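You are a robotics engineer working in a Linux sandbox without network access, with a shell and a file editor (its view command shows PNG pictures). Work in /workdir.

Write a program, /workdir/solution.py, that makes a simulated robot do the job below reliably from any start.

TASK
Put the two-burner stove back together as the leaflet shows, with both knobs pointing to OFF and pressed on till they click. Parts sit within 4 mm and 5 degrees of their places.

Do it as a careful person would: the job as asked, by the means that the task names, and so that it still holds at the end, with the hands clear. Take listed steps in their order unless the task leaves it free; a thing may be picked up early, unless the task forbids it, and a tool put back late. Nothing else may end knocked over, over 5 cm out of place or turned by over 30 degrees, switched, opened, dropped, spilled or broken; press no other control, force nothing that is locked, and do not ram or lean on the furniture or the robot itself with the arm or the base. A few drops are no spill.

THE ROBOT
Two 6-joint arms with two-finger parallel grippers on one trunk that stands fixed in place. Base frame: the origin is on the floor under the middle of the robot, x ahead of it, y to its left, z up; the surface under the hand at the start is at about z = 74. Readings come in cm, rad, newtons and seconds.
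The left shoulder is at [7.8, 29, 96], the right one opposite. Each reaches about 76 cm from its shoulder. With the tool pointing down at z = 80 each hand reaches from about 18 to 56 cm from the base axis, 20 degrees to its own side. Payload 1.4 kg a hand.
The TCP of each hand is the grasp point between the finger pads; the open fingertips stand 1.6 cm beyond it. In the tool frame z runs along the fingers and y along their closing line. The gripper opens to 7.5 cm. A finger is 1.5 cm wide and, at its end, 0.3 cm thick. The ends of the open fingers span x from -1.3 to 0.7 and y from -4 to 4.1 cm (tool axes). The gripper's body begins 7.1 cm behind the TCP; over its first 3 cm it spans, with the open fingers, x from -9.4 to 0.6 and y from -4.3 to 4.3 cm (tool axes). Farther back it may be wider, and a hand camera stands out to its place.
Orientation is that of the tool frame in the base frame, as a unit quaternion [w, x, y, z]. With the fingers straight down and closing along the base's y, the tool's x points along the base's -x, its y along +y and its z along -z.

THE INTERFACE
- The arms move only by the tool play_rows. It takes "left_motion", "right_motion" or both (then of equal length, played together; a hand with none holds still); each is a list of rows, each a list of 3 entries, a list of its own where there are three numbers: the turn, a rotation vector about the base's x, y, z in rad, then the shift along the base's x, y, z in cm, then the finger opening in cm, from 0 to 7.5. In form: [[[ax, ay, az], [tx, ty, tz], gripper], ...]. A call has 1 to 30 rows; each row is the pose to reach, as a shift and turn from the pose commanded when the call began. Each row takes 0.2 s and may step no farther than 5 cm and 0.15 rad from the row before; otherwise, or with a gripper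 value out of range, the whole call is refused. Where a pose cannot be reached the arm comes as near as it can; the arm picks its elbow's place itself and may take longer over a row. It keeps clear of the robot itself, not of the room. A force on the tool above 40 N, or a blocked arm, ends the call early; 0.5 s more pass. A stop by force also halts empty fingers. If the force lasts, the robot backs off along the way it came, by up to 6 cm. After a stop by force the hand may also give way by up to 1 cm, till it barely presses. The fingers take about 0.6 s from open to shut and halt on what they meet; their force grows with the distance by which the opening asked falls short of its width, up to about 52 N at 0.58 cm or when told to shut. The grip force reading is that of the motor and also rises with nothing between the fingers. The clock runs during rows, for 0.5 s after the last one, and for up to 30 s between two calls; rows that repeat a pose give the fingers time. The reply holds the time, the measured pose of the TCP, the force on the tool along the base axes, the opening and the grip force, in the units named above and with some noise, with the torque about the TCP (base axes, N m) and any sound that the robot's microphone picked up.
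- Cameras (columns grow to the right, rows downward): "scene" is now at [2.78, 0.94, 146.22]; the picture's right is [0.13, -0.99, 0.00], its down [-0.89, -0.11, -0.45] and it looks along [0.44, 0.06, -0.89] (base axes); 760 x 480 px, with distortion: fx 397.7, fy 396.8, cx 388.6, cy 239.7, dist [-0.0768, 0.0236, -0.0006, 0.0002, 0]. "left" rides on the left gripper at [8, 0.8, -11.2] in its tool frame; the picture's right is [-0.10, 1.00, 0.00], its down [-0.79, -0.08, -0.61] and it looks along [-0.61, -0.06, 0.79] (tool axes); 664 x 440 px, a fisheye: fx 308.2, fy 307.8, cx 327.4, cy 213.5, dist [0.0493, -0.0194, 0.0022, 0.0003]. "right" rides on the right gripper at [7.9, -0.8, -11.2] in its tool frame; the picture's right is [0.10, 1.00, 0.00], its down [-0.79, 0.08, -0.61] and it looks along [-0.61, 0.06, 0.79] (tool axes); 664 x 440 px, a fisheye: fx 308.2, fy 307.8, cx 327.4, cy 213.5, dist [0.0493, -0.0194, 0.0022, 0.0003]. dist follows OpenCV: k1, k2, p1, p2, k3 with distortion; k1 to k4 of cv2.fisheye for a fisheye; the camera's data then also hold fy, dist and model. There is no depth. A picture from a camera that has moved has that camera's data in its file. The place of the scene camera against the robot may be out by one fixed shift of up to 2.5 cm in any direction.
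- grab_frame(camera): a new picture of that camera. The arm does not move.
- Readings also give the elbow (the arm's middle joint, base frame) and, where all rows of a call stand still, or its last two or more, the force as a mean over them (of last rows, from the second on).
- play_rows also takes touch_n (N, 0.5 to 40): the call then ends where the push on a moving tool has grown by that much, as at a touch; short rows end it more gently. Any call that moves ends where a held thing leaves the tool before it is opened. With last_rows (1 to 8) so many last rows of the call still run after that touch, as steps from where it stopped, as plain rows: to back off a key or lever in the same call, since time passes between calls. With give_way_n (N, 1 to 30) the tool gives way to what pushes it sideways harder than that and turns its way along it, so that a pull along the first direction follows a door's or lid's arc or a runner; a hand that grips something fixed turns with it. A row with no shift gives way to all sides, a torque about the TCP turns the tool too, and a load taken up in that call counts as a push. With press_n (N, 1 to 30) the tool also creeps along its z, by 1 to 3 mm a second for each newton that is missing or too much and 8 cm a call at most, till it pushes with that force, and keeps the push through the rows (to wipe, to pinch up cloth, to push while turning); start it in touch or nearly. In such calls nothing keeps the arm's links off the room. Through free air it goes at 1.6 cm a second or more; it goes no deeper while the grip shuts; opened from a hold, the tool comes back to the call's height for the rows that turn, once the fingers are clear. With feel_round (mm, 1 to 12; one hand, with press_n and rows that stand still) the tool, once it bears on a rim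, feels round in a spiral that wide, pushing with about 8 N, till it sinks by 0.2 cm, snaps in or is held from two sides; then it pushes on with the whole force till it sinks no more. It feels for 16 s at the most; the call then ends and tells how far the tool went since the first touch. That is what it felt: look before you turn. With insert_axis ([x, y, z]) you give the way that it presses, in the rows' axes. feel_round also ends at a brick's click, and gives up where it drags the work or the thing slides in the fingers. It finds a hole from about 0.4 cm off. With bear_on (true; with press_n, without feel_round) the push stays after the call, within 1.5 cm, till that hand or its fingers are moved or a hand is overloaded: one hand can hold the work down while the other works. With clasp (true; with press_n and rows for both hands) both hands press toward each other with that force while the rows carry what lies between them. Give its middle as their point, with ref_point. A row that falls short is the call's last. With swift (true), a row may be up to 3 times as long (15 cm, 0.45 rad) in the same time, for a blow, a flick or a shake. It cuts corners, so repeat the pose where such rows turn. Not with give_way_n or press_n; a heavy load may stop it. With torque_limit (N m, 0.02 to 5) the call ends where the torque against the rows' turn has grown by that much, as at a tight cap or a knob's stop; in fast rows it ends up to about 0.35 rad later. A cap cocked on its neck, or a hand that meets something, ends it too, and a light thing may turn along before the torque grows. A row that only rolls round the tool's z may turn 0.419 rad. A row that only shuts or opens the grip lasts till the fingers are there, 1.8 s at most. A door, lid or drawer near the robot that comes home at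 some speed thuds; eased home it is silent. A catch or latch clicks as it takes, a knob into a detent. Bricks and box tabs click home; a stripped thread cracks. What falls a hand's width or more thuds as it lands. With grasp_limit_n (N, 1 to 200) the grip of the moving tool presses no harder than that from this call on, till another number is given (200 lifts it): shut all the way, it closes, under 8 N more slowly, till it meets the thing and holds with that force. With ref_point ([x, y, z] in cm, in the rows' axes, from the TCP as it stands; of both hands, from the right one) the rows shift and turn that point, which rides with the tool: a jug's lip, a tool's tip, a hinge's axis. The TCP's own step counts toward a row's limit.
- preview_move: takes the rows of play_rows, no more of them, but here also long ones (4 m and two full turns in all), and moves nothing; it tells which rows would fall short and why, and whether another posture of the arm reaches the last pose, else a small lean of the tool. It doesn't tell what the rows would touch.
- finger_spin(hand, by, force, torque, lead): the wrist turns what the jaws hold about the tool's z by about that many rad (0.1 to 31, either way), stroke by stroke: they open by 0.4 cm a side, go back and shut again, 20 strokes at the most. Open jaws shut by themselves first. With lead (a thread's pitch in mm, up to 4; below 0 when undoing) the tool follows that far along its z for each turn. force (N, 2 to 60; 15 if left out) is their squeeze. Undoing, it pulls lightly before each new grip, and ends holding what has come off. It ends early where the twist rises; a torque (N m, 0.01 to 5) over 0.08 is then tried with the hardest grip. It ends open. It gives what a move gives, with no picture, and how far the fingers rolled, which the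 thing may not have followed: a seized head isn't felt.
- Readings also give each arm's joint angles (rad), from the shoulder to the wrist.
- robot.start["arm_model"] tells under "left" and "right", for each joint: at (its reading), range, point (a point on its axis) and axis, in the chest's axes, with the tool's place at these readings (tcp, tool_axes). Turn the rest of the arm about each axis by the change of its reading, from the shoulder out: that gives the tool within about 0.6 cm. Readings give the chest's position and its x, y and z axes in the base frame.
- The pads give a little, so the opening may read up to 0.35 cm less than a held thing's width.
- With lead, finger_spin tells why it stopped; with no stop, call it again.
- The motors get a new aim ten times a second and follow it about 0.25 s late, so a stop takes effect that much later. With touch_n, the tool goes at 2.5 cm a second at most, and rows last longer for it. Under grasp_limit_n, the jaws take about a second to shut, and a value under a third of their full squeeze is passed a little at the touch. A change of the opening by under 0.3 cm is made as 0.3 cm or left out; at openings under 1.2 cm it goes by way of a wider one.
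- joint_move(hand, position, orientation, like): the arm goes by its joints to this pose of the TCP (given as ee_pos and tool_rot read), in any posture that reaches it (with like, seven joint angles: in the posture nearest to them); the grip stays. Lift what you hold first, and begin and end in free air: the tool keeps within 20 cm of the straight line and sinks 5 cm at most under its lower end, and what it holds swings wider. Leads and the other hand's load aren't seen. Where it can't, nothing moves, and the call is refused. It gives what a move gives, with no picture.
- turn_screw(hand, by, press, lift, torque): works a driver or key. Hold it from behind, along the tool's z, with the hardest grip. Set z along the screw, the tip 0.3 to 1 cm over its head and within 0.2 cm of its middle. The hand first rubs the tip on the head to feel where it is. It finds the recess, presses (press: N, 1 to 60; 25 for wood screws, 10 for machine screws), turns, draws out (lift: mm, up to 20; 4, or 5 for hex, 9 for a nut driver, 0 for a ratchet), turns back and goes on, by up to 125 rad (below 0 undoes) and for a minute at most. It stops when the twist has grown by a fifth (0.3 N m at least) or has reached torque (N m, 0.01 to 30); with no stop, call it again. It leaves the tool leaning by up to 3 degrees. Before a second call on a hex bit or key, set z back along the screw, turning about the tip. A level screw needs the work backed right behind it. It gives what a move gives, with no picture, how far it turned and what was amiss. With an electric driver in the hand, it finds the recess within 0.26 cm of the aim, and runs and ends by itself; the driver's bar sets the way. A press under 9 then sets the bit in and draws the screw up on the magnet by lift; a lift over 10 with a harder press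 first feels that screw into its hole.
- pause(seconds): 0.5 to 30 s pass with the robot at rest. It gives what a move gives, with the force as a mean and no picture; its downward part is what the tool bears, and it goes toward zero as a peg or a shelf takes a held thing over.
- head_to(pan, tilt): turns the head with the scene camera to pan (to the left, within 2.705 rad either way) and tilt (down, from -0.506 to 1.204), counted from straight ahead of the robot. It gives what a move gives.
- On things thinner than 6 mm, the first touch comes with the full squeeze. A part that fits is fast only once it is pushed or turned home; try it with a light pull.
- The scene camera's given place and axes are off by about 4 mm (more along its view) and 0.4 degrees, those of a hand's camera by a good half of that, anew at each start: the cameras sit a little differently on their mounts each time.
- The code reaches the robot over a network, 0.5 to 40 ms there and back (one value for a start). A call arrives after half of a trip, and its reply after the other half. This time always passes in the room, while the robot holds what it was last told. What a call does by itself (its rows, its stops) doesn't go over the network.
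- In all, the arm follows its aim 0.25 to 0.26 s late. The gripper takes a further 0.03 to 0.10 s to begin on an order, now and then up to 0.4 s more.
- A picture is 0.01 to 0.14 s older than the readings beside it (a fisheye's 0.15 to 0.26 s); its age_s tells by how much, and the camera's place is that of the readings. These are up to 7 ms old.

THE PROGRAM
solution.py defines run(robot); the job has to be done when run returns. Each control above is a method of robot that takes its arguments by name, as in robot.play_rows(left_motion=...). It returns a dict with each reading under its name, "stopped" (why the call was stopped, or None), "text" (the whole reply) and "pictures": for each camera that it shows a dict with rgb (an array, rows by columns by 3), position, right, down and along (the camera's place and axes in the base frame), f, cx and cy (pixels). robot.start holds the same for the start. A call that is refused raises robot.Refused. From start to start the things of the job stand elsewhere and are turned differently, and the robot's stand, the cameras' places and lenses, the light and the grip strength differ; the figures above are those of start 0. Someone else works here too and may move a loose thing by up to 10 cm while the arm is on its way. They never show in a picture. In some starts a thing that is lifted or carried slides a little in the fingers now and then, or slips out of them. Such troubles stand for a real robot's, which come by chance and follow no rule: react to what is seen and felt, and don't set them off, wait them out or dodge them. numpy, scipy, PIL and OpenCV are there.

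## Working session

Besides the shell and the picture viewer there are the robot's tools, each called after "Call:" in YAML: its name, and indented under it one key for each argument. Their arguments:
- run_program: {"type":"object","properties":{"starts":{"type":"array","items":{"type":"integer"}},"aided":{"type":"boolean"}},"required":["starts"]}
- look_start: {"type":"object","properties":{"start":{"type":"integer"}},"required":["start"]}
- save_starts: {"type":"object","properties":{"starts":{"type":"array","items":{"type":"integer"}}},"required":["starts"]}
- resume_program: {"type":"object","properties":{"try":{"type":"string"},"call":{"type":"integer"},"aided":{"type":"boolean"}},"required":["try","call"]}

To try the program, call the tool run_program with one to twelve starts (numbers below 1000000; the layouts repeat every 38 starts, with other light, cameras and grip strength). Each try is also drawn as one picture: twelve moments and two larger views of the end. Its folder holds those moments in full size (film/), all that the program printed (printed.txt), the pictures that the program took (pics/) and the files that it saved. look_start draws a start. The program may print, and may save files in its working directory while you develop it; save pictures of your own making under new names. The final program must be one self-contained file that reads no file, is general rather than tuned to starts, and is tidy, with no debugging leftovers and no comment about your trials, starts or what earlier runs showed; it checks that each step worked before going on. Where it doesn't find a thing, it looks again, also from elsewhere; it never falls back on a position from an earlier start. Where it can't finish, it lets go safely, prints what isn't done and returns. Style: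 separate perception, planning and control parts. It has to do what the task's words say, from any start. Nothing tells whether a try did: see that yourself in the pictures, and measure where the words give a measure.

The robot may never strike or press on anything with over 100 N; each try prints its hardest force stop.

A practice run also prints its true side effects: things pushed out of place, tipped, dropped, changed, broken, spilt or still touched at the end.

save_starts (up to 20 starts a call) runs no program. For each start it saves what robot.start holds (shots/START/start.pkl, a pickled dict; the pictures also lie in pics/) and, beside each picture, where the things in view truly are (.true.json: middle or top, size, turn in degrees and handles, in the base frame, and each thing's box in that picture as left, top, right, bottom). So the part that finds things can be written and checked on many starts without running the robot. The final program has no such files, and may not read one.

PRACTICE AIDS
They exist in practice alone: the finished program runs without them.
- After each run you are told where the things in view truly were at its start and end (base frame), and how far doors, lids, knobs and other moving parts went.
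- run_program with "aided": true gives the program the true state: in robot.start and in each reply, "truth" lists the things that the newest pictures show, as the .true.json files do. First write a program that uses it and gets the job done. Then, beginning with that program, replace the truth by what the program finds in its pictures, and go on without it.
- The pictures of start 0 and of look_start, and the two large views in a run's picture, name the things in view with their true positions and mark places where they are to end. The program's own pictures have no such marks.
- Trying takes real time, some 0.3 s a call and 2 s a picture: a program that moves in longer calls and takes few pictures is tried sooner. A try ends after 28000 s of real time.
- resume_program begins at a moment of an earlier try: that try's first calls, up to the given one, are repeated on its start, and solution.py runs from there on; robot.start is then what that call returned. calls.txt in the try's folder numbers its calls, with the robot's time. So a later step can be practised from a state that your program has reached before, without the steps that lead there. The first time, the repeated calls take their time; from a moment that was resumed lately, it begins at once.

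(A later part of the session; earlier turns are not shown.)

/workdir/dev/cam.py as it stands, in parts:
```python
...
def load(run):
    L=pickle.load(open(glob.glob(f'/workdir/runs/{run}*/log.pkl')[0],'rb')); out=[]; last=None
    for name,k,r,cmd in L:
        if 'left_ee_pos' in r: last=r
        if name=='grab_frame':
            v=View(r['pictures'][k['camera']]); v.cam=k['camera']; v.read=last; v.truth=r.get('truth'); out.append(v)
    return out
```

View /tmp/a.png

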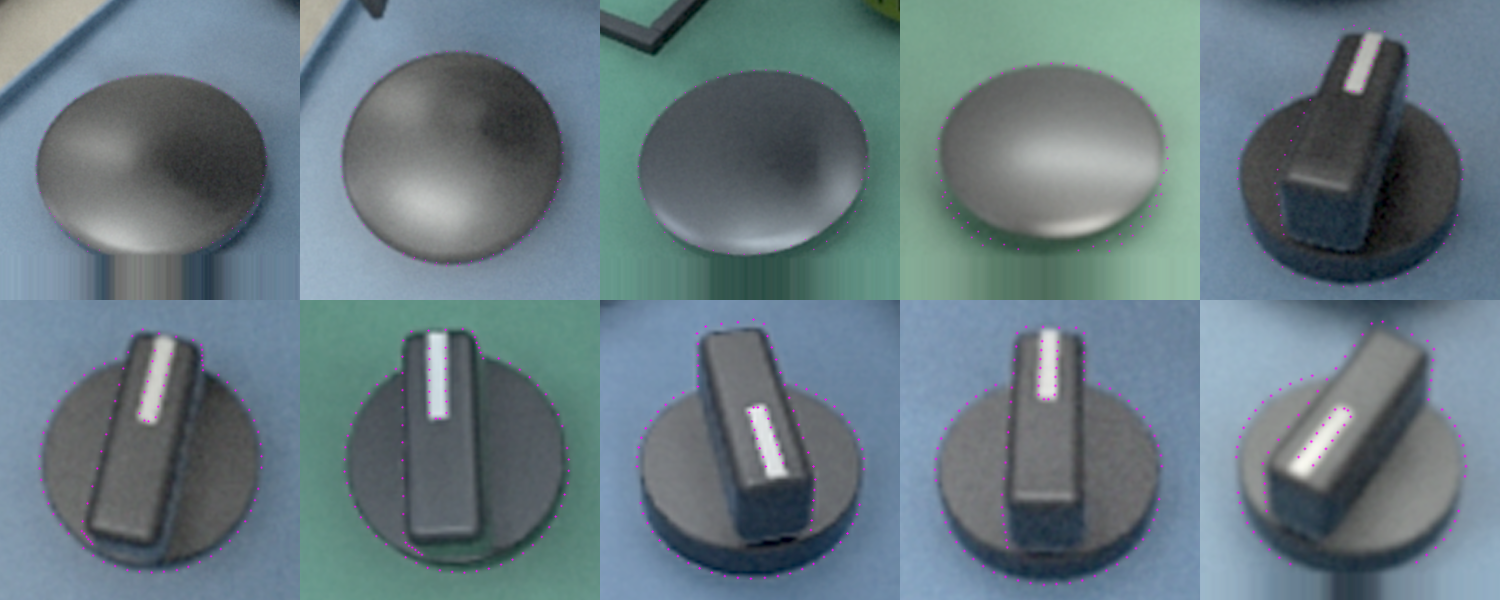

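```bash
cd /workdir; ls; ls dev runs; cat dev/base.py
```

```text
dev
pics
runs
shots
solution.py
start0
dev:
PG.pkl
PG2.pkl
ba.py
base.py
cam.py
fit.py
kin.py
mont.py
partba.py
parts.py
tab.py

runs:
002_start2
004_start2
005_start10
006_start18
006_start9
007_start12
007_start15
007_start16
007_start20
007_start25
007_start4
007_start7
007_start8
import numpy as np, pickle, time
from scipy.spatial.transform import Rotation as Rot
def quat2R(q): return Rot.from_quat([q[1],q[2],q[3],q[0]]).as_matrix()
def R2quat(R):
    q=Rot.from_matrix(R).as_quat(); return [float(q[3]),float(q[0]),float(q[1]),float(q[2])]
def rv(v): return Rot.from_rotvec(v).as_matrix()
def logR(R): return Rot.from_matrix(R).as_rotvec()
VERB=False
DOWN=np.diag([-1.,1,-1])
def orient(yaw=0,tilt=0,roll=0):
    return rv([0,0,np.radians(yaw)])@rv([0,-np.radians(tilt),0])@DOWN@rv([0,0,np.radians(roll)])
BASE={'left':np.array([6.,30,96]),'right':np.array([6.,-30,96])}
L0,L1,L2,A2,L3,L4,OX=2.0,26.4,25.22,0.2406,7.4,16.65,4.35
LO=np.array([-2.583,-1.536,0.035,-1.536,0.035,-2.059]);HI=np.array([3.019,2.059,3.054,1.536,3.107,2.059])
def ik(h,p,R):
    w=np.asarray(p,float)-L4*R[:,2]-OX*R[:,0]-BASE[h]
    az=np.arctan2(w[1],w[0]); e=np.array([np.cos(az),np.sin(az),0]); n=np.array([-e[1],e[0],0])
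    z=R[:,2]; pitch=np.arctan2(z@e,z[2])%(2*np.pi); u=e*np.sin(pitch)+np.array([0,0,1.])*np.cos(pitch)
    r=w@e-L3*np.sin(pitch)-L0; hh=w[2]-L3*np.cos(pitch)
    c=(r*r+hh*hh-L1*L1-L2*L2)/(2*L1*L2)
    if abs(c)>1: return None
    b=np.arccos(c); j2=np.arctan2(r,hh)-np.arctan2(L2*np.sin(b),L1+L2*c); j3=b+A2
    a5=np.cross(n,u); y0=np.cross(z,a5)
    return np.array([az,j2,j3,pitch-j2-j3,np.pi/2+np.arcsin(np.clip(z@n,-1,1)),np.arctan2(R[:,0]@y0,R[:,0]@a5)])
def ok(h,p,R):
    q=ik(h,p,R); return q is not None and (q>LO+.03).all() and (q<HI-.03).all() and q[2]>0.4
def radial(h,p,tilt=0,roll=0):
    d=np.array(p,float)-BASE[h]; return orient(np.degrees(np.arctan2(d[1],d[0])),tilt,roll)
class Bot:
    def __init__(s,robot):
        s.r=robot; s.last=robot.start; s.log=[]
        s.cmd={h:s.pose(h) for h in('left','right')}; s.grip={h:s.last[h+'_gripper_width'] for h in s.cmd}
    def pose(s,h): return np.array(s.last[h+'_ee_pos'],float),quat2R(s.last[h+'_tool_rot'])
    def call(s,name,**k):
        r=getattr(s.r,name)(**k)
        if 'left_ee_pos' in r: s.last=r
        s.log.append((name,k,{a:b for a,b in r.items()},{h:(p.copy(),R.copy()) for h,(p,R) in s.cmd.items()}))
        return r
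    def move(s,h,p,R=None,g=None,step=3.,hold=0,**k):
        p0,R0=s.cmd[h]; p=np.array(p,float); R=R0 if R is None else R
        if g is not None: s.grip[h]=g
        d=p-p0; w=logR(R@R0.T)
        n=int(max(1,np.ceil(np.linalg.norm(d)/step),np.ceil(np.linalg.norm(w)/0.12)))
        for i in range(1,n+1):
            if not ok(h,p0+d*i/n,rv(w*i/n)@R0) and (i==n or ok(h,p0,R0)): VERB and print('UNREACHABLE',h,p,i,n); return None
        if n+hold>30:
            s.move(h,p0+d/2,rv(w/2)@R0,step=step,**k); return s.move(h,p,R,step=step,hold=hold,**k)
        rows=[[list(map(float,w*i/n)),list(map(float,d*i/n)),float(s.grip[h])] for i in list(range(1,n+1))+[n]*hold]
        s.cmd[h]=(p,R)
        r=s.call('play_rows',**{h+'_motion':rows},**k)
        pm,Rm=s.pose(h)
        if r['stopped'] or VERB: print(h,'to',p.round(2),'err',(pm-p).round(2),np.degrees(logR(Rm@R.T)).round(1),'F',r[h+'_contact_force'],'w',r[h+'_gripper_width'],r[h+'_finger_force'],'stop',r['stopped'],[l for l in r['text'].split('\n') if 'reach' in l or 'sound' in l or 'hear' in l])
        if r['stopped'] or 'out of reach' in r['text']: s.cmd[h]=(pm,Rm)
        return r
    def pic(s,c): return s.call('grab_frame',camera=c)['pictures'][c]
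    def save(s): pickle.dump(s.log,open('log.pkl','wb'))
```

```bash
cd /workdir; cat dev/cam.py dev/fit.py dev/parts.py; cat dev/mont.py
```

```text
import numpy as np, cv2, pickle, glob
from base import *
import os
GAMMA=float(os.environ.get('GAMMA',2.2))
class View:
    def __init__(s,p):
        s.rgb=p['rgb']; s.f=np.array([p['f'],p.get('fy',p['f'])]); s.c=np.array([p['cx'],p['cy']]); s.k=np.array(p.get('dist',np.zeros(5)),float); s.fish=p.get('model')=='fisheye'
        R=np.array([p['right'],p['down'],p['along']],float).T; u,_,vt=np.linalg.svd(R); s.R=u@vt; s.t=np.array(p['position'],float)
        s.img=cv2.GaussianBlur(s.rgb.astype(np.float32),(0,0),0.7); s.lin=cv2.GaussianBlur(255*(s.rgb.astype(np.float32)/255)**GAMMA,(0,0),0.6)
    def pix(s,P):
        x,y,z=P[...,0],P[...,1],P[...,2]; k=s.k
        if s.fish:
            r=np.hypot(x,y)+1e-9; th=np.arctan2(r,z); t2=np.minimum(th*th,2.5)
            g=th*(1+t2*(k[0]+t2*(k[1]+t2*(k[2]+t2*k[3]))))/r
            return np.stack([x*g,y*g],-1)*s.f+s.c
        z=np.maximum(z,1e-3); x=x/z;y=y/z; r2=x*x+y*y; g=1+r2*(k[0]+r2*(k[1]+r2*k[4]))
        return np.stack([x*g+2*k[2]*x*y+k[3]*(r2+2*x*x),y*g+k[2]*(r2+2*y*y)+2*k[3]*x*y],-1)*s.f+s.c
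    def project(s,P): return s.pix((np.asarray(P,float)-s.t)@s.R)
    def rays(s,uv):
        uv=np.asarray(uv,float).reshape(-1,1,2); K=np.array([[s.f[0],0,s.c[0]],[0,s.f[1],s.c[1]],[0,0,1]])
        n=(cv2.fisheye.undistortPoints(uv,K,s.k[:4]) if s.fish else cv2.undistortPoints(uv,K,s.k)).reshape(-1,2)
        d=np.c_[n,np.ones(len(n))]; return d/np.linalg.norm(d,axis=1)[:,None]
    def onplane(s,uv,z):
        d=s.rays(uv)@s.R.T; return s.t+d*((z-s.t[2])/d[:,2])[:,None]
    def top(s,c,half,z,res):
        xs=c[0]+np.arange(half[0],-half[0],-res); ys=c[1]+np.arange(half[1],-half[1],-res)
        X,Y=np.meshgrid(xs,ys,indexing='ij'); uv=s.project(np.stack([X,Y,np.full_like(X,z)],-1)).astype(np.float32)
        return cv2.remap(s.rgb,uv[...,0],uv[...,1],cv2.INTER_CUBIC)
def load(run):
    L=pickle.load(open(glob.glob(f'/workdir/runs/{run}*/log.pkl')[0],'rb')); out=[]; last=None
    for name,k,r,cmd in L:
        if 'left_ee_pos' in r: last=r
        if name=='grab_frame':
            v=View(r['pictures'][k['camera']]); v.cam=k['camera']; v.read=last; v.truth=r.get('truth'); out.append(v)
    return out
from cam import *
UP=np.array([0,0,1.])
def circle(c,r,eye,side=0,pol=0,step=0.3,w=1.):
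    n=max(10,int(2*np.pi*r/step)); a=np.arange(n)*2*np.pi/n
    o=np.c_[np.cos(a),np.sin(a),0*a]; P=np.asarray(c)+r*o; T=np.c_[-o[:,1],o[:,0],0*a]
    f=((eye-P)*o).sum(1); keep=np.ones(n,bool) if side==0 else f*side>0
    return np.c_[P,T,o,np.full(n,pol),np.full(n,w)][keep]
def line(a,b,out,pol=0,step=0.6,w=1.,n=None):
    a=np.asarray(a,float);b=np.asarray(b,float); L=np.linalg.norm(b-a); n=n or max(2,int(L/step)); s=(np.arange(n)+.5)/n
    return np.c_[a+s[:,None]*(b-a),np.tile((b-a)/L,(n,1)),np.tile(out,(n,1)),np.full(n,pol),np.full(n,w)]
def flanks(c,r,z0,z1,eye,pol=0,n=3,w=1.):
    d=eye[:2]-np.asarray(c)[:2]; L=np.linalg.norm(d); a=np.arctan2(d[1],d[0]); b=np.arccos(min(r/L,1)); out=[]
    for s in (1,-1):
        o=np.array([np.cos(a+s*b),np.sin(a+s*b),0]); p=np.array([c[0],c[1],0])+r*o
        out.append(line(p+z0*UP,p+z1*UP,o,pol,n=n,w=w))
    return np.vstack(out)
def finger_mask(v,tool,g,margin=5):
    p,R=tool; m=np.zeros(v.rgb.shape[:2],np.uint8)
    def fill(pts):
        pts=np.array(pts,float); q=np.concatenate([pts+(np.roll(pts,-1,0)-pts)*s for s in (0,.33,.66)])
        cv2.fillConvexPoly(m,cv2.convexHull(v.project(p+q@R.T).round().astype(np.int32)),255)
    for s in (1,-1):
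        y=s*g/2
        fill([(.5,y,1.7),(.5,y+s*.2,1.7),(.5,y+s*.65,-1),(.5,y,-6),(-6.5,y,-6),(-.5,y,1.7)])
        fill([(.5,y+s*.65,-1),(.5,y+s*2.45,-5),(.5,y+s*2.45,-7),(.5,y,-7),(.5,y,-1)])
    fill([(.5,g/2+2.4,-6),(.5,g/2-3.55,-6),(.5,g/2-3.55,-8),(.5,g/2+2.4,-8)])
    fill([(.5,4.4,-7),(.5,-4.4,-7),(.5,-4.4,-14),(.5,4.4,-14)])
    yy,xx=np.mgrid[:m.shape[0],:m.shape[1]]; m[np.hypot(xx-v.c[0],yy-v.c[1])>335]=255
    return cv2.dilate(m,np.ones((2*margin+1,)*2,np.uint8))>0
def sample(img,uv):
    return cv2.remap(img,uv[...,0].astype(np.float32),uv[...,1].astype(np.float32),cv2.INTER_LINEAR,borderMode=cv2.BORDER_REPLICATE)
def visible(v,uv):
    h,w=v.rgb.shape[:2]; i=np.round(uv).astype(int); ok=(i[:,0]>2)&(i[:,0]<w-3)&(i[:,1]>2)&(i[:,1]<h-3)
    if getattr(v,'mask',None) is not None: ok[ok]=~v.mask[i[ok,1],i[ok,0]]
    return ok
def edges(v,S,R,t,reach):
    P=S[:,:3]@R.T+t; uv=v.project(P); ok=visible(v,uv); S,P,uv=S[ok],P[ok],uv[ok]
    if not len(S): return None
    tg=v.project(P+.02*S[:,3:6]@R.T)-uv; tg/=np.linalg.norm(tg,axis=1)[:,None]+1e-9
    n=np.c_[tg[:,1],-tg[:,0]]; n*=np.sign(((v.project(P+.02*S[:,6:9]@R.T)-uv)*n).sum(1)+1e-12)[:,None]
    k=np.arange(-reach-2,reach+2.01,1.0); g=uv[:,None]+k[None,:,None]*n[:,None]
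    prof=(sample(v.lin,g+tg[:,None])+sample(v.lin,g)+sample(v.lin,g-tg[:,None]))/3
    d=(prof[:,2:]-prof[:,:-2])/2; mag=np.sqrt((d*d).mean(2)); lum=prof[:,1:-1].mean(2)
    a,b,c=mag[:,:-2],mag[:,1:-1],mag[:,2:]
    peak=(b>=a)&(b>c)&(d[:,1:-1].sum(2)*S[:,9,None]>=0)
    off=k[2:-2]+0.5*(a-c)/np.minimum(a-2*b+c,-1e-6)
    L=255*(lum[:,1:-1]/255+1e-4)**(1/GAMMA); st=b/(GAMMA*(L/255)**(GAMMA-1))/(0.03*L+1.5); st=np.where(peak&(st>0.5),st*st/(1+st*st),0)
    v.kept=ok
    return S,uv,n,np.where(peak,off,0),st
def fit(v,shape,R,t,pivot,srot,spos,sched=(12,8,5,3,2,2),ret=False):
    R0,t0=R.copy(),t.copy(); x=np.zeros(6); W=1/np.r_[np.broadcast_to(srot,3),np.broadcast_to(spos,3)]**2; res=None
    for reach in sched:
        e=edges(v,shape(R.T@(v.t-t)),R,t,reach+1)
        if e is None or len(e[0])<8: return R,t,0,None
        S,uv0,n,off,st=e
        for sig in (reach*.6,reach*.45,reach*.35):
            P=S[:,:3]@R.T+t; uv=v.project(P); cur=((uv-uv0)*n).sum(1)
            G=np.stack([((v.project(P+.01*ax)-uv)*n).sum(1)/.01 for ax in np.eye(3)],1)
            J=np.c_[np.cross(P-pivot-x[3:],G),G]
            dist=off-cur[:,None]; k=st*np.exp(-.5*(dist/sig)**2); j=k.argmax(1); i=np.arange(len(j)); r=dist[i,j]; w=k[i,j]*S[:,10]/(4*sig*sig)
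            H=J.T@(J*w[:,None])+np.diag(W); x=x+np.linalg.solve(H,J.T@(w*r)-W*x)
            Q=rv(x[:3]); R=Q@R0; t=Q@(t0-pivot)+pivot+x[3:]
    score=(k[i,j]*S[:,10]).sum()/S[:,10].sum()
    return R,t,score,dict(S=S,uv=uv0+n*(off[i,j])[:,None],n=n,w=k[i,j],r=r,cov=np.linalg.inv(H),x=x)
def draw(v,shape,R,t,info=None,sc=2):
    im=cv2.resize(v.rgb,None,fx=sc,fy=sc,interpolation=cv2.INTER_CUBIC); S=shape(R.T@(v.t-t)); uv=v.project(S[:,:3]@R.T+t)
    for p in uv[visible(v,uv)]: cv2.circle(im,tuple(((p+.5)*sc-.5).round().astype(int)),1,(255,0,255),-1)
    return im
GEO=dict(hx=13.5,hy=23.5,bx=3.2,by=12.1,pin=7.4,rp=.35,hp=.6,rc=1.95,hc=1.4,ri1=1.4,ri2=1.1,rb=1.95,sx=-10.3,sy=5.,rs=.3,hs=1.2,dy=2.7,rd=.35,d2x=-1.9,d2y=2.3,rd2=.18,t0=2.2,t1=2.7,tw=.08,ez=0.)
def stove_shape(G):
    def shape(eye):
        o=[];hx,hy=G['hx'],G['hy'];z=G['ez']
        for s in (1,-1):
            o+=[line((s*hx,-hy,z),(s*hx,hy,z),(s,0,0),w=.5),line((-hx,s*hy,z),(hx,s*hy,z),(0,s,0),w=.5)]
            c=np.array([G['bx'],s*G['by'],0])
            o+=[circle(c+UP*G['hc'],G['ri1' if s>0 else 'ri2'],eye,0,1,n_step),circle(c+UP*G['hc'],G['rc'],eye,-1,0,n_step),circle(c,G['rb'],eye,1,1,n_step)]
            for a in (1,-1):
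                for b in (1,-1):
                    q=c+G['pin']*np.array([a,b,0]); o+=[circle(q,G['rp'],eye,1,1),flanks(q,G['rp'],.05,G['hp'],eye,1)]
            q=np.array([G['sx'],s*G['sy'],0])
            o+=[circle(q,G['rs'],eye,1,1),flanks(q,G['rs'],.1,G['hs'],eye,1),circle(q+[0,G['dy'],0],G['rd'],eye,0,1),circle(q+[G['d2x'],G['d2y'],0],G['rd2'],eye,0,1,w=.5)]
        return np.vstack(o)
    return shape
n_step=0.3
def hand_view(v,margin=5):
    h=v.cam; v.tool=(np.array(v.read[h+'_ee_pos']),quat2R(v.read[h+'_tool_rot'])); v.mask=finger_mask(v,v.tool,v.read[h+'_gripper_width'],margin); return v
def truth_stove(v):
    t=[t for t in v.truth if t['name']=='two-burner stove'][0]; R=rv([0,0,np.radians(t['yaw']+90)]); return R,np.r_[t['centre'][:2],80.]-.9*R[:,0]
from ba import *
def behind_boxes(P,eye,boxes,eps=0.03):
    d=eye-P; d=np.where(np.abs(d)<1e-9,1e-9,d)[:,None]
    a=(boxes[None,:,0]+eps-P[:,None])/d; b=(boxes[None,:,1]-eps-P[:,None])/d
    lo=np.minimum(a,b).max(2); hi=np.maximum(a,b).min(2)
    return ((lo<hi)&(hi>0)).any(1)
def radius_at(P,eye,z):
    s=(z-P[:,2])/(eye[2]-P[:,2]); return np.hypot(*(P[:,:2]+s[:,None]*(eye[:2]-P[:,:2])).T)
def box_outline(box,eye,step=.6,pol=1):
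    out=[]
    for a in range(3):
        b,c=(a+1)%3,(a+2)%3
        for i in (0,1):
            for j in (0,1):
                if ((eye[b]-box[i,b])*(2*i-1)>0)!=((eye[c]-box[j,c])*(2*j-1)>0):
                    p=box[0].copy(); p[b]=box[i,b]; p[c]=box[j,c]; q=p.copy(); q[a]=box[1,a]; o=np.zeros(3); o[b]=2*i-1; o[c]=2*j-1
                    out.append(line(p,q,o,pol,step))
    return np.vstack(out)
def socket(G):
    def shape(eye):
        H=G['H']
        inner=np.vstack([circle(UP*G['zf'],G['rf'],eye,-1),circle(UP*G['zf'],G['rh'],eye,step=.2)])
        return np.vstack([circle(UP*H,G['R'],eye,-1),circle(UP*H,G['Rn'],eye,1,w=.5),circle(UP*G['zb'],G['R'],eye,1,w=.3),circle(UP*G['zi'],G['ri'],eye),inner[radius_at(inner[:,:3],eye,H)<G['ri']-.12]])
    return shape
def cap(G):
    return lambda eye: np.vstack([circle(UP*G['H'],G['R'],eye,-1),circle(UP*G['zb'],G['R'],eye,1,w=.6),circle(UP*G['zn'],G['R']-.05,eye,1,w=.3)])
def pan(G):
    def shape(eye):
        inner=np.vstack([circle(UP*G['zf'],G['rf'],eye,step=.5),circle(UP*G['zf'],G['rh'],eye)])
        return np.vstack([circle(UP*G['H'],G['R'],eye,step=.5),circle(UP*G['zi'],G['ri'],eye,step=.5),inner[radius_at(inner[:,:3],eye,G['H'])<G['ri']-.12]])
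    return shape
def knob(G):
    def shape(eye):
        H=G['H']; fin=np.array([[G['x0'],-G['w'],G['zd']],[G['x1'],G['w'],H]])
        disc=np.vstack([circle(UP*G['zd'],G['R'],eye,-1,1,.2),circle(UP*G['zl'],G['R'],eye,1,1,.2,.5)]); disc=disc[~behind_boxes(disc[:,:3],eye,fin[None],-.08)]
        f=box_outline(fin,eye,.25,0); f=f[f[:,2]>G['zd']+.1]; f[:,10]=np.where(radius_at(f[:,:3],eye,G['zd'])>G['R'],1,.3)
        m=[line((G['m0'],s*G['mw'],H),(G['m1'],s*G['mw'],H),(0,s,0),-1,.15) for s in (1,-1)]+[line((G['m0'],-G['mw']/2,H),(G['m0'],G['mw']/2,H),(-1,0,0),-1)]
        return np.vstack([disc,f]+m)
    return shape
def support_boxes(G):
    a=G['R']; B=[[(a-G['b'],-a,0),(a,a,G['h'])],[(G['u0'],-G['w'],G['h']),(G['u1'],G['w'],G['H'])],[(G['r0'],-G['w'],G['zp']),(G['u1'],G['w'],G['H'])]]
    return np.array([np.sort(np.array(b)@rv(UP*k*np.pi/2).T,0) for b in B for k in range(4)])
def support(G):
    B=support_boxes(G)
    def shape(eye):
        out=[]
        for i,b in enumerate(B):
            S=box_outline(b,eye); out.append(S[~behind_boxes(S[:,:3],eye,np.delete(B,i,0),-.08)])
        return np.vstack(out)
    return shape
PG={'large burner cup':(socket,dict(H=2.05,R=2.9,Rn=2.85,zb=.9,ri=2.35,zi=2.1,rf=2.2,zf=1.4,rh=.7)),
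'small burner cup':(socket,dict(H=2.05,R=2.3,Rn=2.25,zb=.9,ri=1.7,zi=2.1,rf=1.6,zf=1.4,rh=.7)),
'large flame ring':(socket,dict(H=1.65,R=3.,Rn=2.95,zb=.6,ri=2.,zi=1.7,rf=1.9,zf=1.1,rh=.7)),
'small flame ring':(socket,dict(H=1.65,R=2.4,Rn=2.35,zb=.6,ri=1.4,zi=1.7,rf=1.3,zf=1.1,rh=.7)),
'large burner cap':(cap,dict(H=1.,R=3.1,zb=.5,zn=1.)),'small burner cap':(cap,dict(H=1.,R=2.5,zb=.5,zn=1.)),
'drip pan':(pan,dict(H=1.2,R=7.2,ri=6.55,zi=1.2,rf=5.8,zf=.15,rh=2.08)),
'stove knob':(knob,dict(H=2.301,R=1.801,zd=.501,x0=-1.551,x1=1.552,w=.451,m0=.251,m1=1.502,mw=.121,zl=0.001)),
'pan support':(support,dict(R=8.5,b=.6,h=.6,u0=7.8,u1=8.5,w=.22,H=5.2,zp=4.5,r0=3.))}
def edge_map(v,c,half,z,res):
    xs=c[0]+np.arange(-half[0],half[0],res); ys=c[1]+np.arange(-half[1],half[1],res)
    X,Y=np.meshgrid(xs,ys,indexing='ij'); uv=v.project(np.stack([X,Y,np.full_like(X,z)],-1))
    top=sample(v.img,uv); okk=cv2.erode(visible(v,uv.reshape(-1,2)).reshape(X.shape).astype(np.uint8),np.ones((3,3),np.uint8))
    gx,gy=cv2.Sobel(top,-1,0,1)/8,cv2.Sobel(top,-1,1,0)/8
    c2=(gx*gx-gy*gy).mean(2); s2=(2*gx*gy).mean(2); e=(gx*gx+gy*gy).mean(2); k=okk/(e+(0.03*top.mean(2)+1.5)**2)
    return xs,ys,(c2*k).astype(np.float32),(s2*k).astype(np.float32),top
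def correlate(em,S,yaw,res):
    Q=rv(UP*yaw); P=S[:,:3]@Q.T; o=S[:,6:9]@Q.T; a=2*np.arctan2(o[:,1],o[:,0]); i=np.round(P[:,:2]/res).astype(int); m=np.abs(i).max(0)
    sc=0
    for ch,val in ((em[2],np.cos(a)),(em[3],np.sin(a))):
        K=np.zeros(2*m+1,np.float32); np.add.at(K,tuple((i+m).T),val*S[:,10]/S[:,10].sum()); sc=sc+cv2.filter2D(ch,-1,K,borderType=cv2.BORDER_CONSTANT)
    return sc
import cv2,numpy as np,sys,glob
# usage: mont.py run cols scale crop(x0,y0,x1,y1|-) ids...
run,cols,sc,crop=sys.argv[1],int(sys.argv[2]),float(sys.argv[3]),sys.argv[4]
ims=[]
for i in sys.argv[5:]:
    f=[x for x in sorted(glob.glob(f'/workdir/runs/{run}*/pics/*.png')) if '/000_' not in x][int(i)]
    im=cv2.imread(f)
    if 'scene' not in f: im=np.ascontiguousarray(im[::-1,::-1])
    else: im=cv2.resize(im,(664,440))
    if crop!='-':
        x0,y0,x1,y1=map(int,crop.split(',')); im=im[y0:y1,x0:x1]
    im=cv2.resize(im,None,fx=sc,fy=sc,interpolation=cv2.INTER_CUBIC if sc>1 else cv2.INTER_AREA)
    cv2.putText(im,i,(5,18),0,0.6,(0,255,255),2); ims.append(im)
while len(ims)%cols: ims.append(ims[0]*0)
cv2.imwrite('/tmp/a.png',np.vstack([np.hstack(ims[i:i+cols]) for i in range(0,len(ims),cols)]))
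```

View /workdir/start0/pics/000_scene.png

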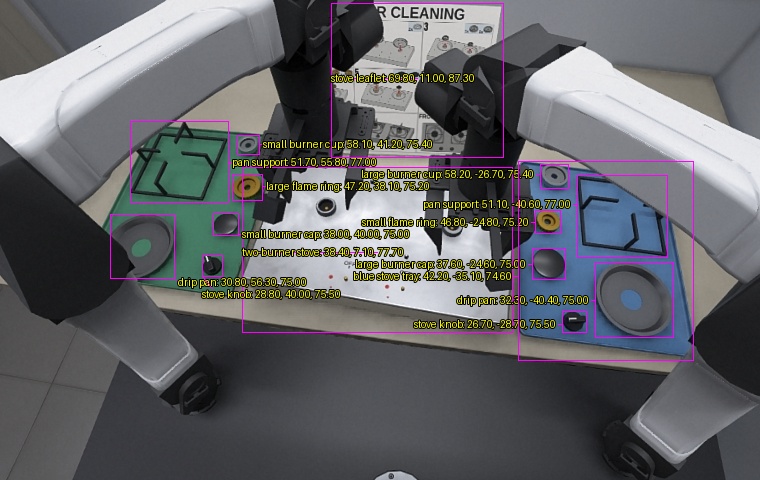

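```bash
cd /workdir/dev; cat tab.py; python tab.py | cut -c1-260; python -c "
import pickle;
for k,v in pickle.load(open('PG2.pkl','rb')).items(): print(k,{a:round(float(b),2) for a,b in (v[1] if isinstance(v,tuple) else v).items()})"; cat kin.py; sed -n '/def run/,$p' ../solution.py
```

```text
import json,pickle,glob,sys
short={'two-burner stove':'ST','drip pan':'pan','large burner cup':'Lcup','small burner cup':'Scup','large flame ring':'Lring','small flame ring':'Sring','large burner cap':'Lcap','small burner cap':'Scap','pan support':'sup','stove knob':'knob'}
for i in sorted(int(x.split('/')[1]) for x in glob.glob('shots/*')):
    d=pickle.load(open(f'shots/{i}/start.pkl','rb'))
    p=d['pictures']['scene']
    seen={};other=set()
    for f in glob.glob(f'shots/{i}/pics/*.true.json'):
        for t in json.load(open(f))['things']:
            if t['name'] in short and 'centre' in t: seen[(short[t['name']],tuple(t['centre']))]=t
            else: other.add(t['name']+str(t.get('centre')))
    s=' '.join(f"{k[0]}({k[1][0]:.0f},{k[1][1]:.0f}"+(f",y{t['yaw']:.0f}" if k[0] in('ST','sup') else '')+(f",t{t['tilt']}" if t.get('tilt') else '')+")" for k,t in sorted(seen.items()))
    print(i,'cam',p['position'].round(0),int(p['f']),'L',[round(v) for v in d['left_ee_pos']],'R',[round(v) for v in d['right_ee_pos']],s)
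large burner cup {'H': 2.05, 'R': 2.9, 'Rn': 2.89, 'zb': 0.92, 'ri': 2.38, 'zi': 2.05, 'rf': 2.23, 'zf': 1.36, 'rh': 0.71}
small burner cup {'H': 2.05, 'R': 2.3, 'Rn': 2.31, 'zb': 0.98, 'ri': 1.72, 'zi': 1.93, 'rf': 1.61, 'zf': 1.38, 'rh': 0.71}
large flame ring {'H': 1.65, 'R': 3.0, 'Rn': 3.01, 'zb': -0.16, 'ri': 2.1, 'zi': 1.59, 'rf': 1.93, 'zf': 0.94, 'rh': 0.72}
small flame ring {'H': 1.65, 'R': 2.4, 'Rn': 2.34, 'zb': 0.45, 'ri': 1.46, 'zi': 1.65, 'rf': 1.29, 'zf': 0.97, 'rh': 0.7}
large burner cap {'H': 1.0, 'R': 3.1, 'zb': 0.41, 'zn': 0.73}
small burner cap {'H': 1.0, 'R': 2.5, 'zb': 0.46, 'zn': 0.91}
drip pan {'H': 1.2, 'R': 7.2, 'ri': 6.55, 'zi': 1.19, 'rf': 5.74, 'zf': 0.1, 'rh': 2.05}
stove knob {'H': 2.3, 'R': 1.8, 'zd': 0.72, 'x0': -1.6, 'x1': 1.61, 'w': 0.53, 'm0': 0.21, 'm1': 1.4, 'mw': 0.13, 'zl': -0.02}
pan support {'R': 8.5, 'b': 0.6, 'h': 0.51, 'u0': 7.73, 'u1': 8.48, 'w': 0.23, 'H': 5.15, 'zp': 4.32, 'r0': 2.63}
from ba import *
def chain(h,q):
    """axes, points (base frame) and tool pose for joint angles in ik() convention"""
    e=np.array([np.cos(q[0]),np.sin(q[0]),0]); n=np.array([-e[1],e[0],0]); d=lambda a: e*np.sin(a)+UP*np.cos(a)
    p1=BASE[h]; p2=p1+L0*e; p3=p2+L1*d(q[1]); p4=p3+L2*d(q[1]+q[2]-A2); u=d(q[1]+q[2]+q[3]); p5=p4+L3*u
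    a5=np.cross(n,u); b=q[4]-np.pi/2; z=u*np.cos(b)+n*np.sin(b); x=a5*np.cos(q[5])+np.cross(z,a5)*np.sin(q[5])
    return np.array([UP,n,n,n,-a5,z]),np.array([p1,p2,p3,p4,p5,p5]),p5+L4*z+OX*x,np.c_[x,np.cross(z,x),z]
def jac(h,q,p):
    A,P,_,_=chain(h,q); return np.c_[A,np.cross(A,p-P)].T
def gravity(h,q):
    A,P,p,R=chain(h,q); cs=[(1,1.5,(P[1]+P[2])/2),(2,1.0,(P[2]+P[3])/2),(3,.45,(P[3]+P[4])/2),(4,.4,P[4]+2*R[:,2]),(5,.7,P[4]+8*R[:,2]+R[:,0])]
    return np.array([sum(m*9.81*np.cross(c-P[j],-UP)@A[j]/100 for k,m,c in cs if k>=j) for j in range(6)])
def run(robot):
    b=Bot(robot)
    rng=np.random.default_rng(int(robot.start['left_ee_pos'][0]*100))
    def park(h,sg):
        p,R=b.pose(h)
        if p[2]<95: b.move(h,[p[0]+3,p[1],98],orient())
        b.move(h,[28,45*sg,100],orient(30*sg))
        b.move(h,[12,57*sg,100],orient(78*sg))
    park('left',1);park('right',-1)
    T={}
    for pan in (0,.7,-.7):
        b.call('head_to',pan=pan,tilt=1.0); r=b.call('grab_frame',camera='scene')
        for t in r['truth']:
            if 'centre' in t: T[t['name'],tuple(t['centre'])]=t
    for h,sg in (('left',1),('right',-1)):
        b.move(h,[30,45*sg,98],orient(20*sg))
        for (n,c),t in T.items():
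            if c[1]*sg<0 or not any(k in n for k in('pan','burner c','ring','knob')): continue
            c=np.array(c); first=True
            for hz in (rng.uniform(8,12),rng.uniform(4,7)):
                for k in range(30):
                    R=radial(h,c,rng.choice([0,0,15,28]),0); R=rv([0,0,rng.uniform(-.6,.6)])@R
                    p=np.r_[c[:2],t['foot_top_z'][1]+hz+(2 if hz<8 and 'supp' not in n else 0)]; p[:2]+=R[:2,0]*(k*.4-hz*.3)
                    if ok(h,p,R) and ok(h,np.r_[p[:2],90],R): break
                else: continue
                q=b.cmd[h][0]
                if first: b.move(h,np.r_[q[:2],max(q[2],90)]); 
                if b.move(h,np.r_[p[:2],max(p[2],89)],R) is None: continue
                b.move(h,p,R); b.pic(h); first=False
        q=b.cmd[h][0]; b.move(h,np.r_[q[:2],92]); b.move(h,[30,45*sg,98],orient(20*sg))
    b.save()
```

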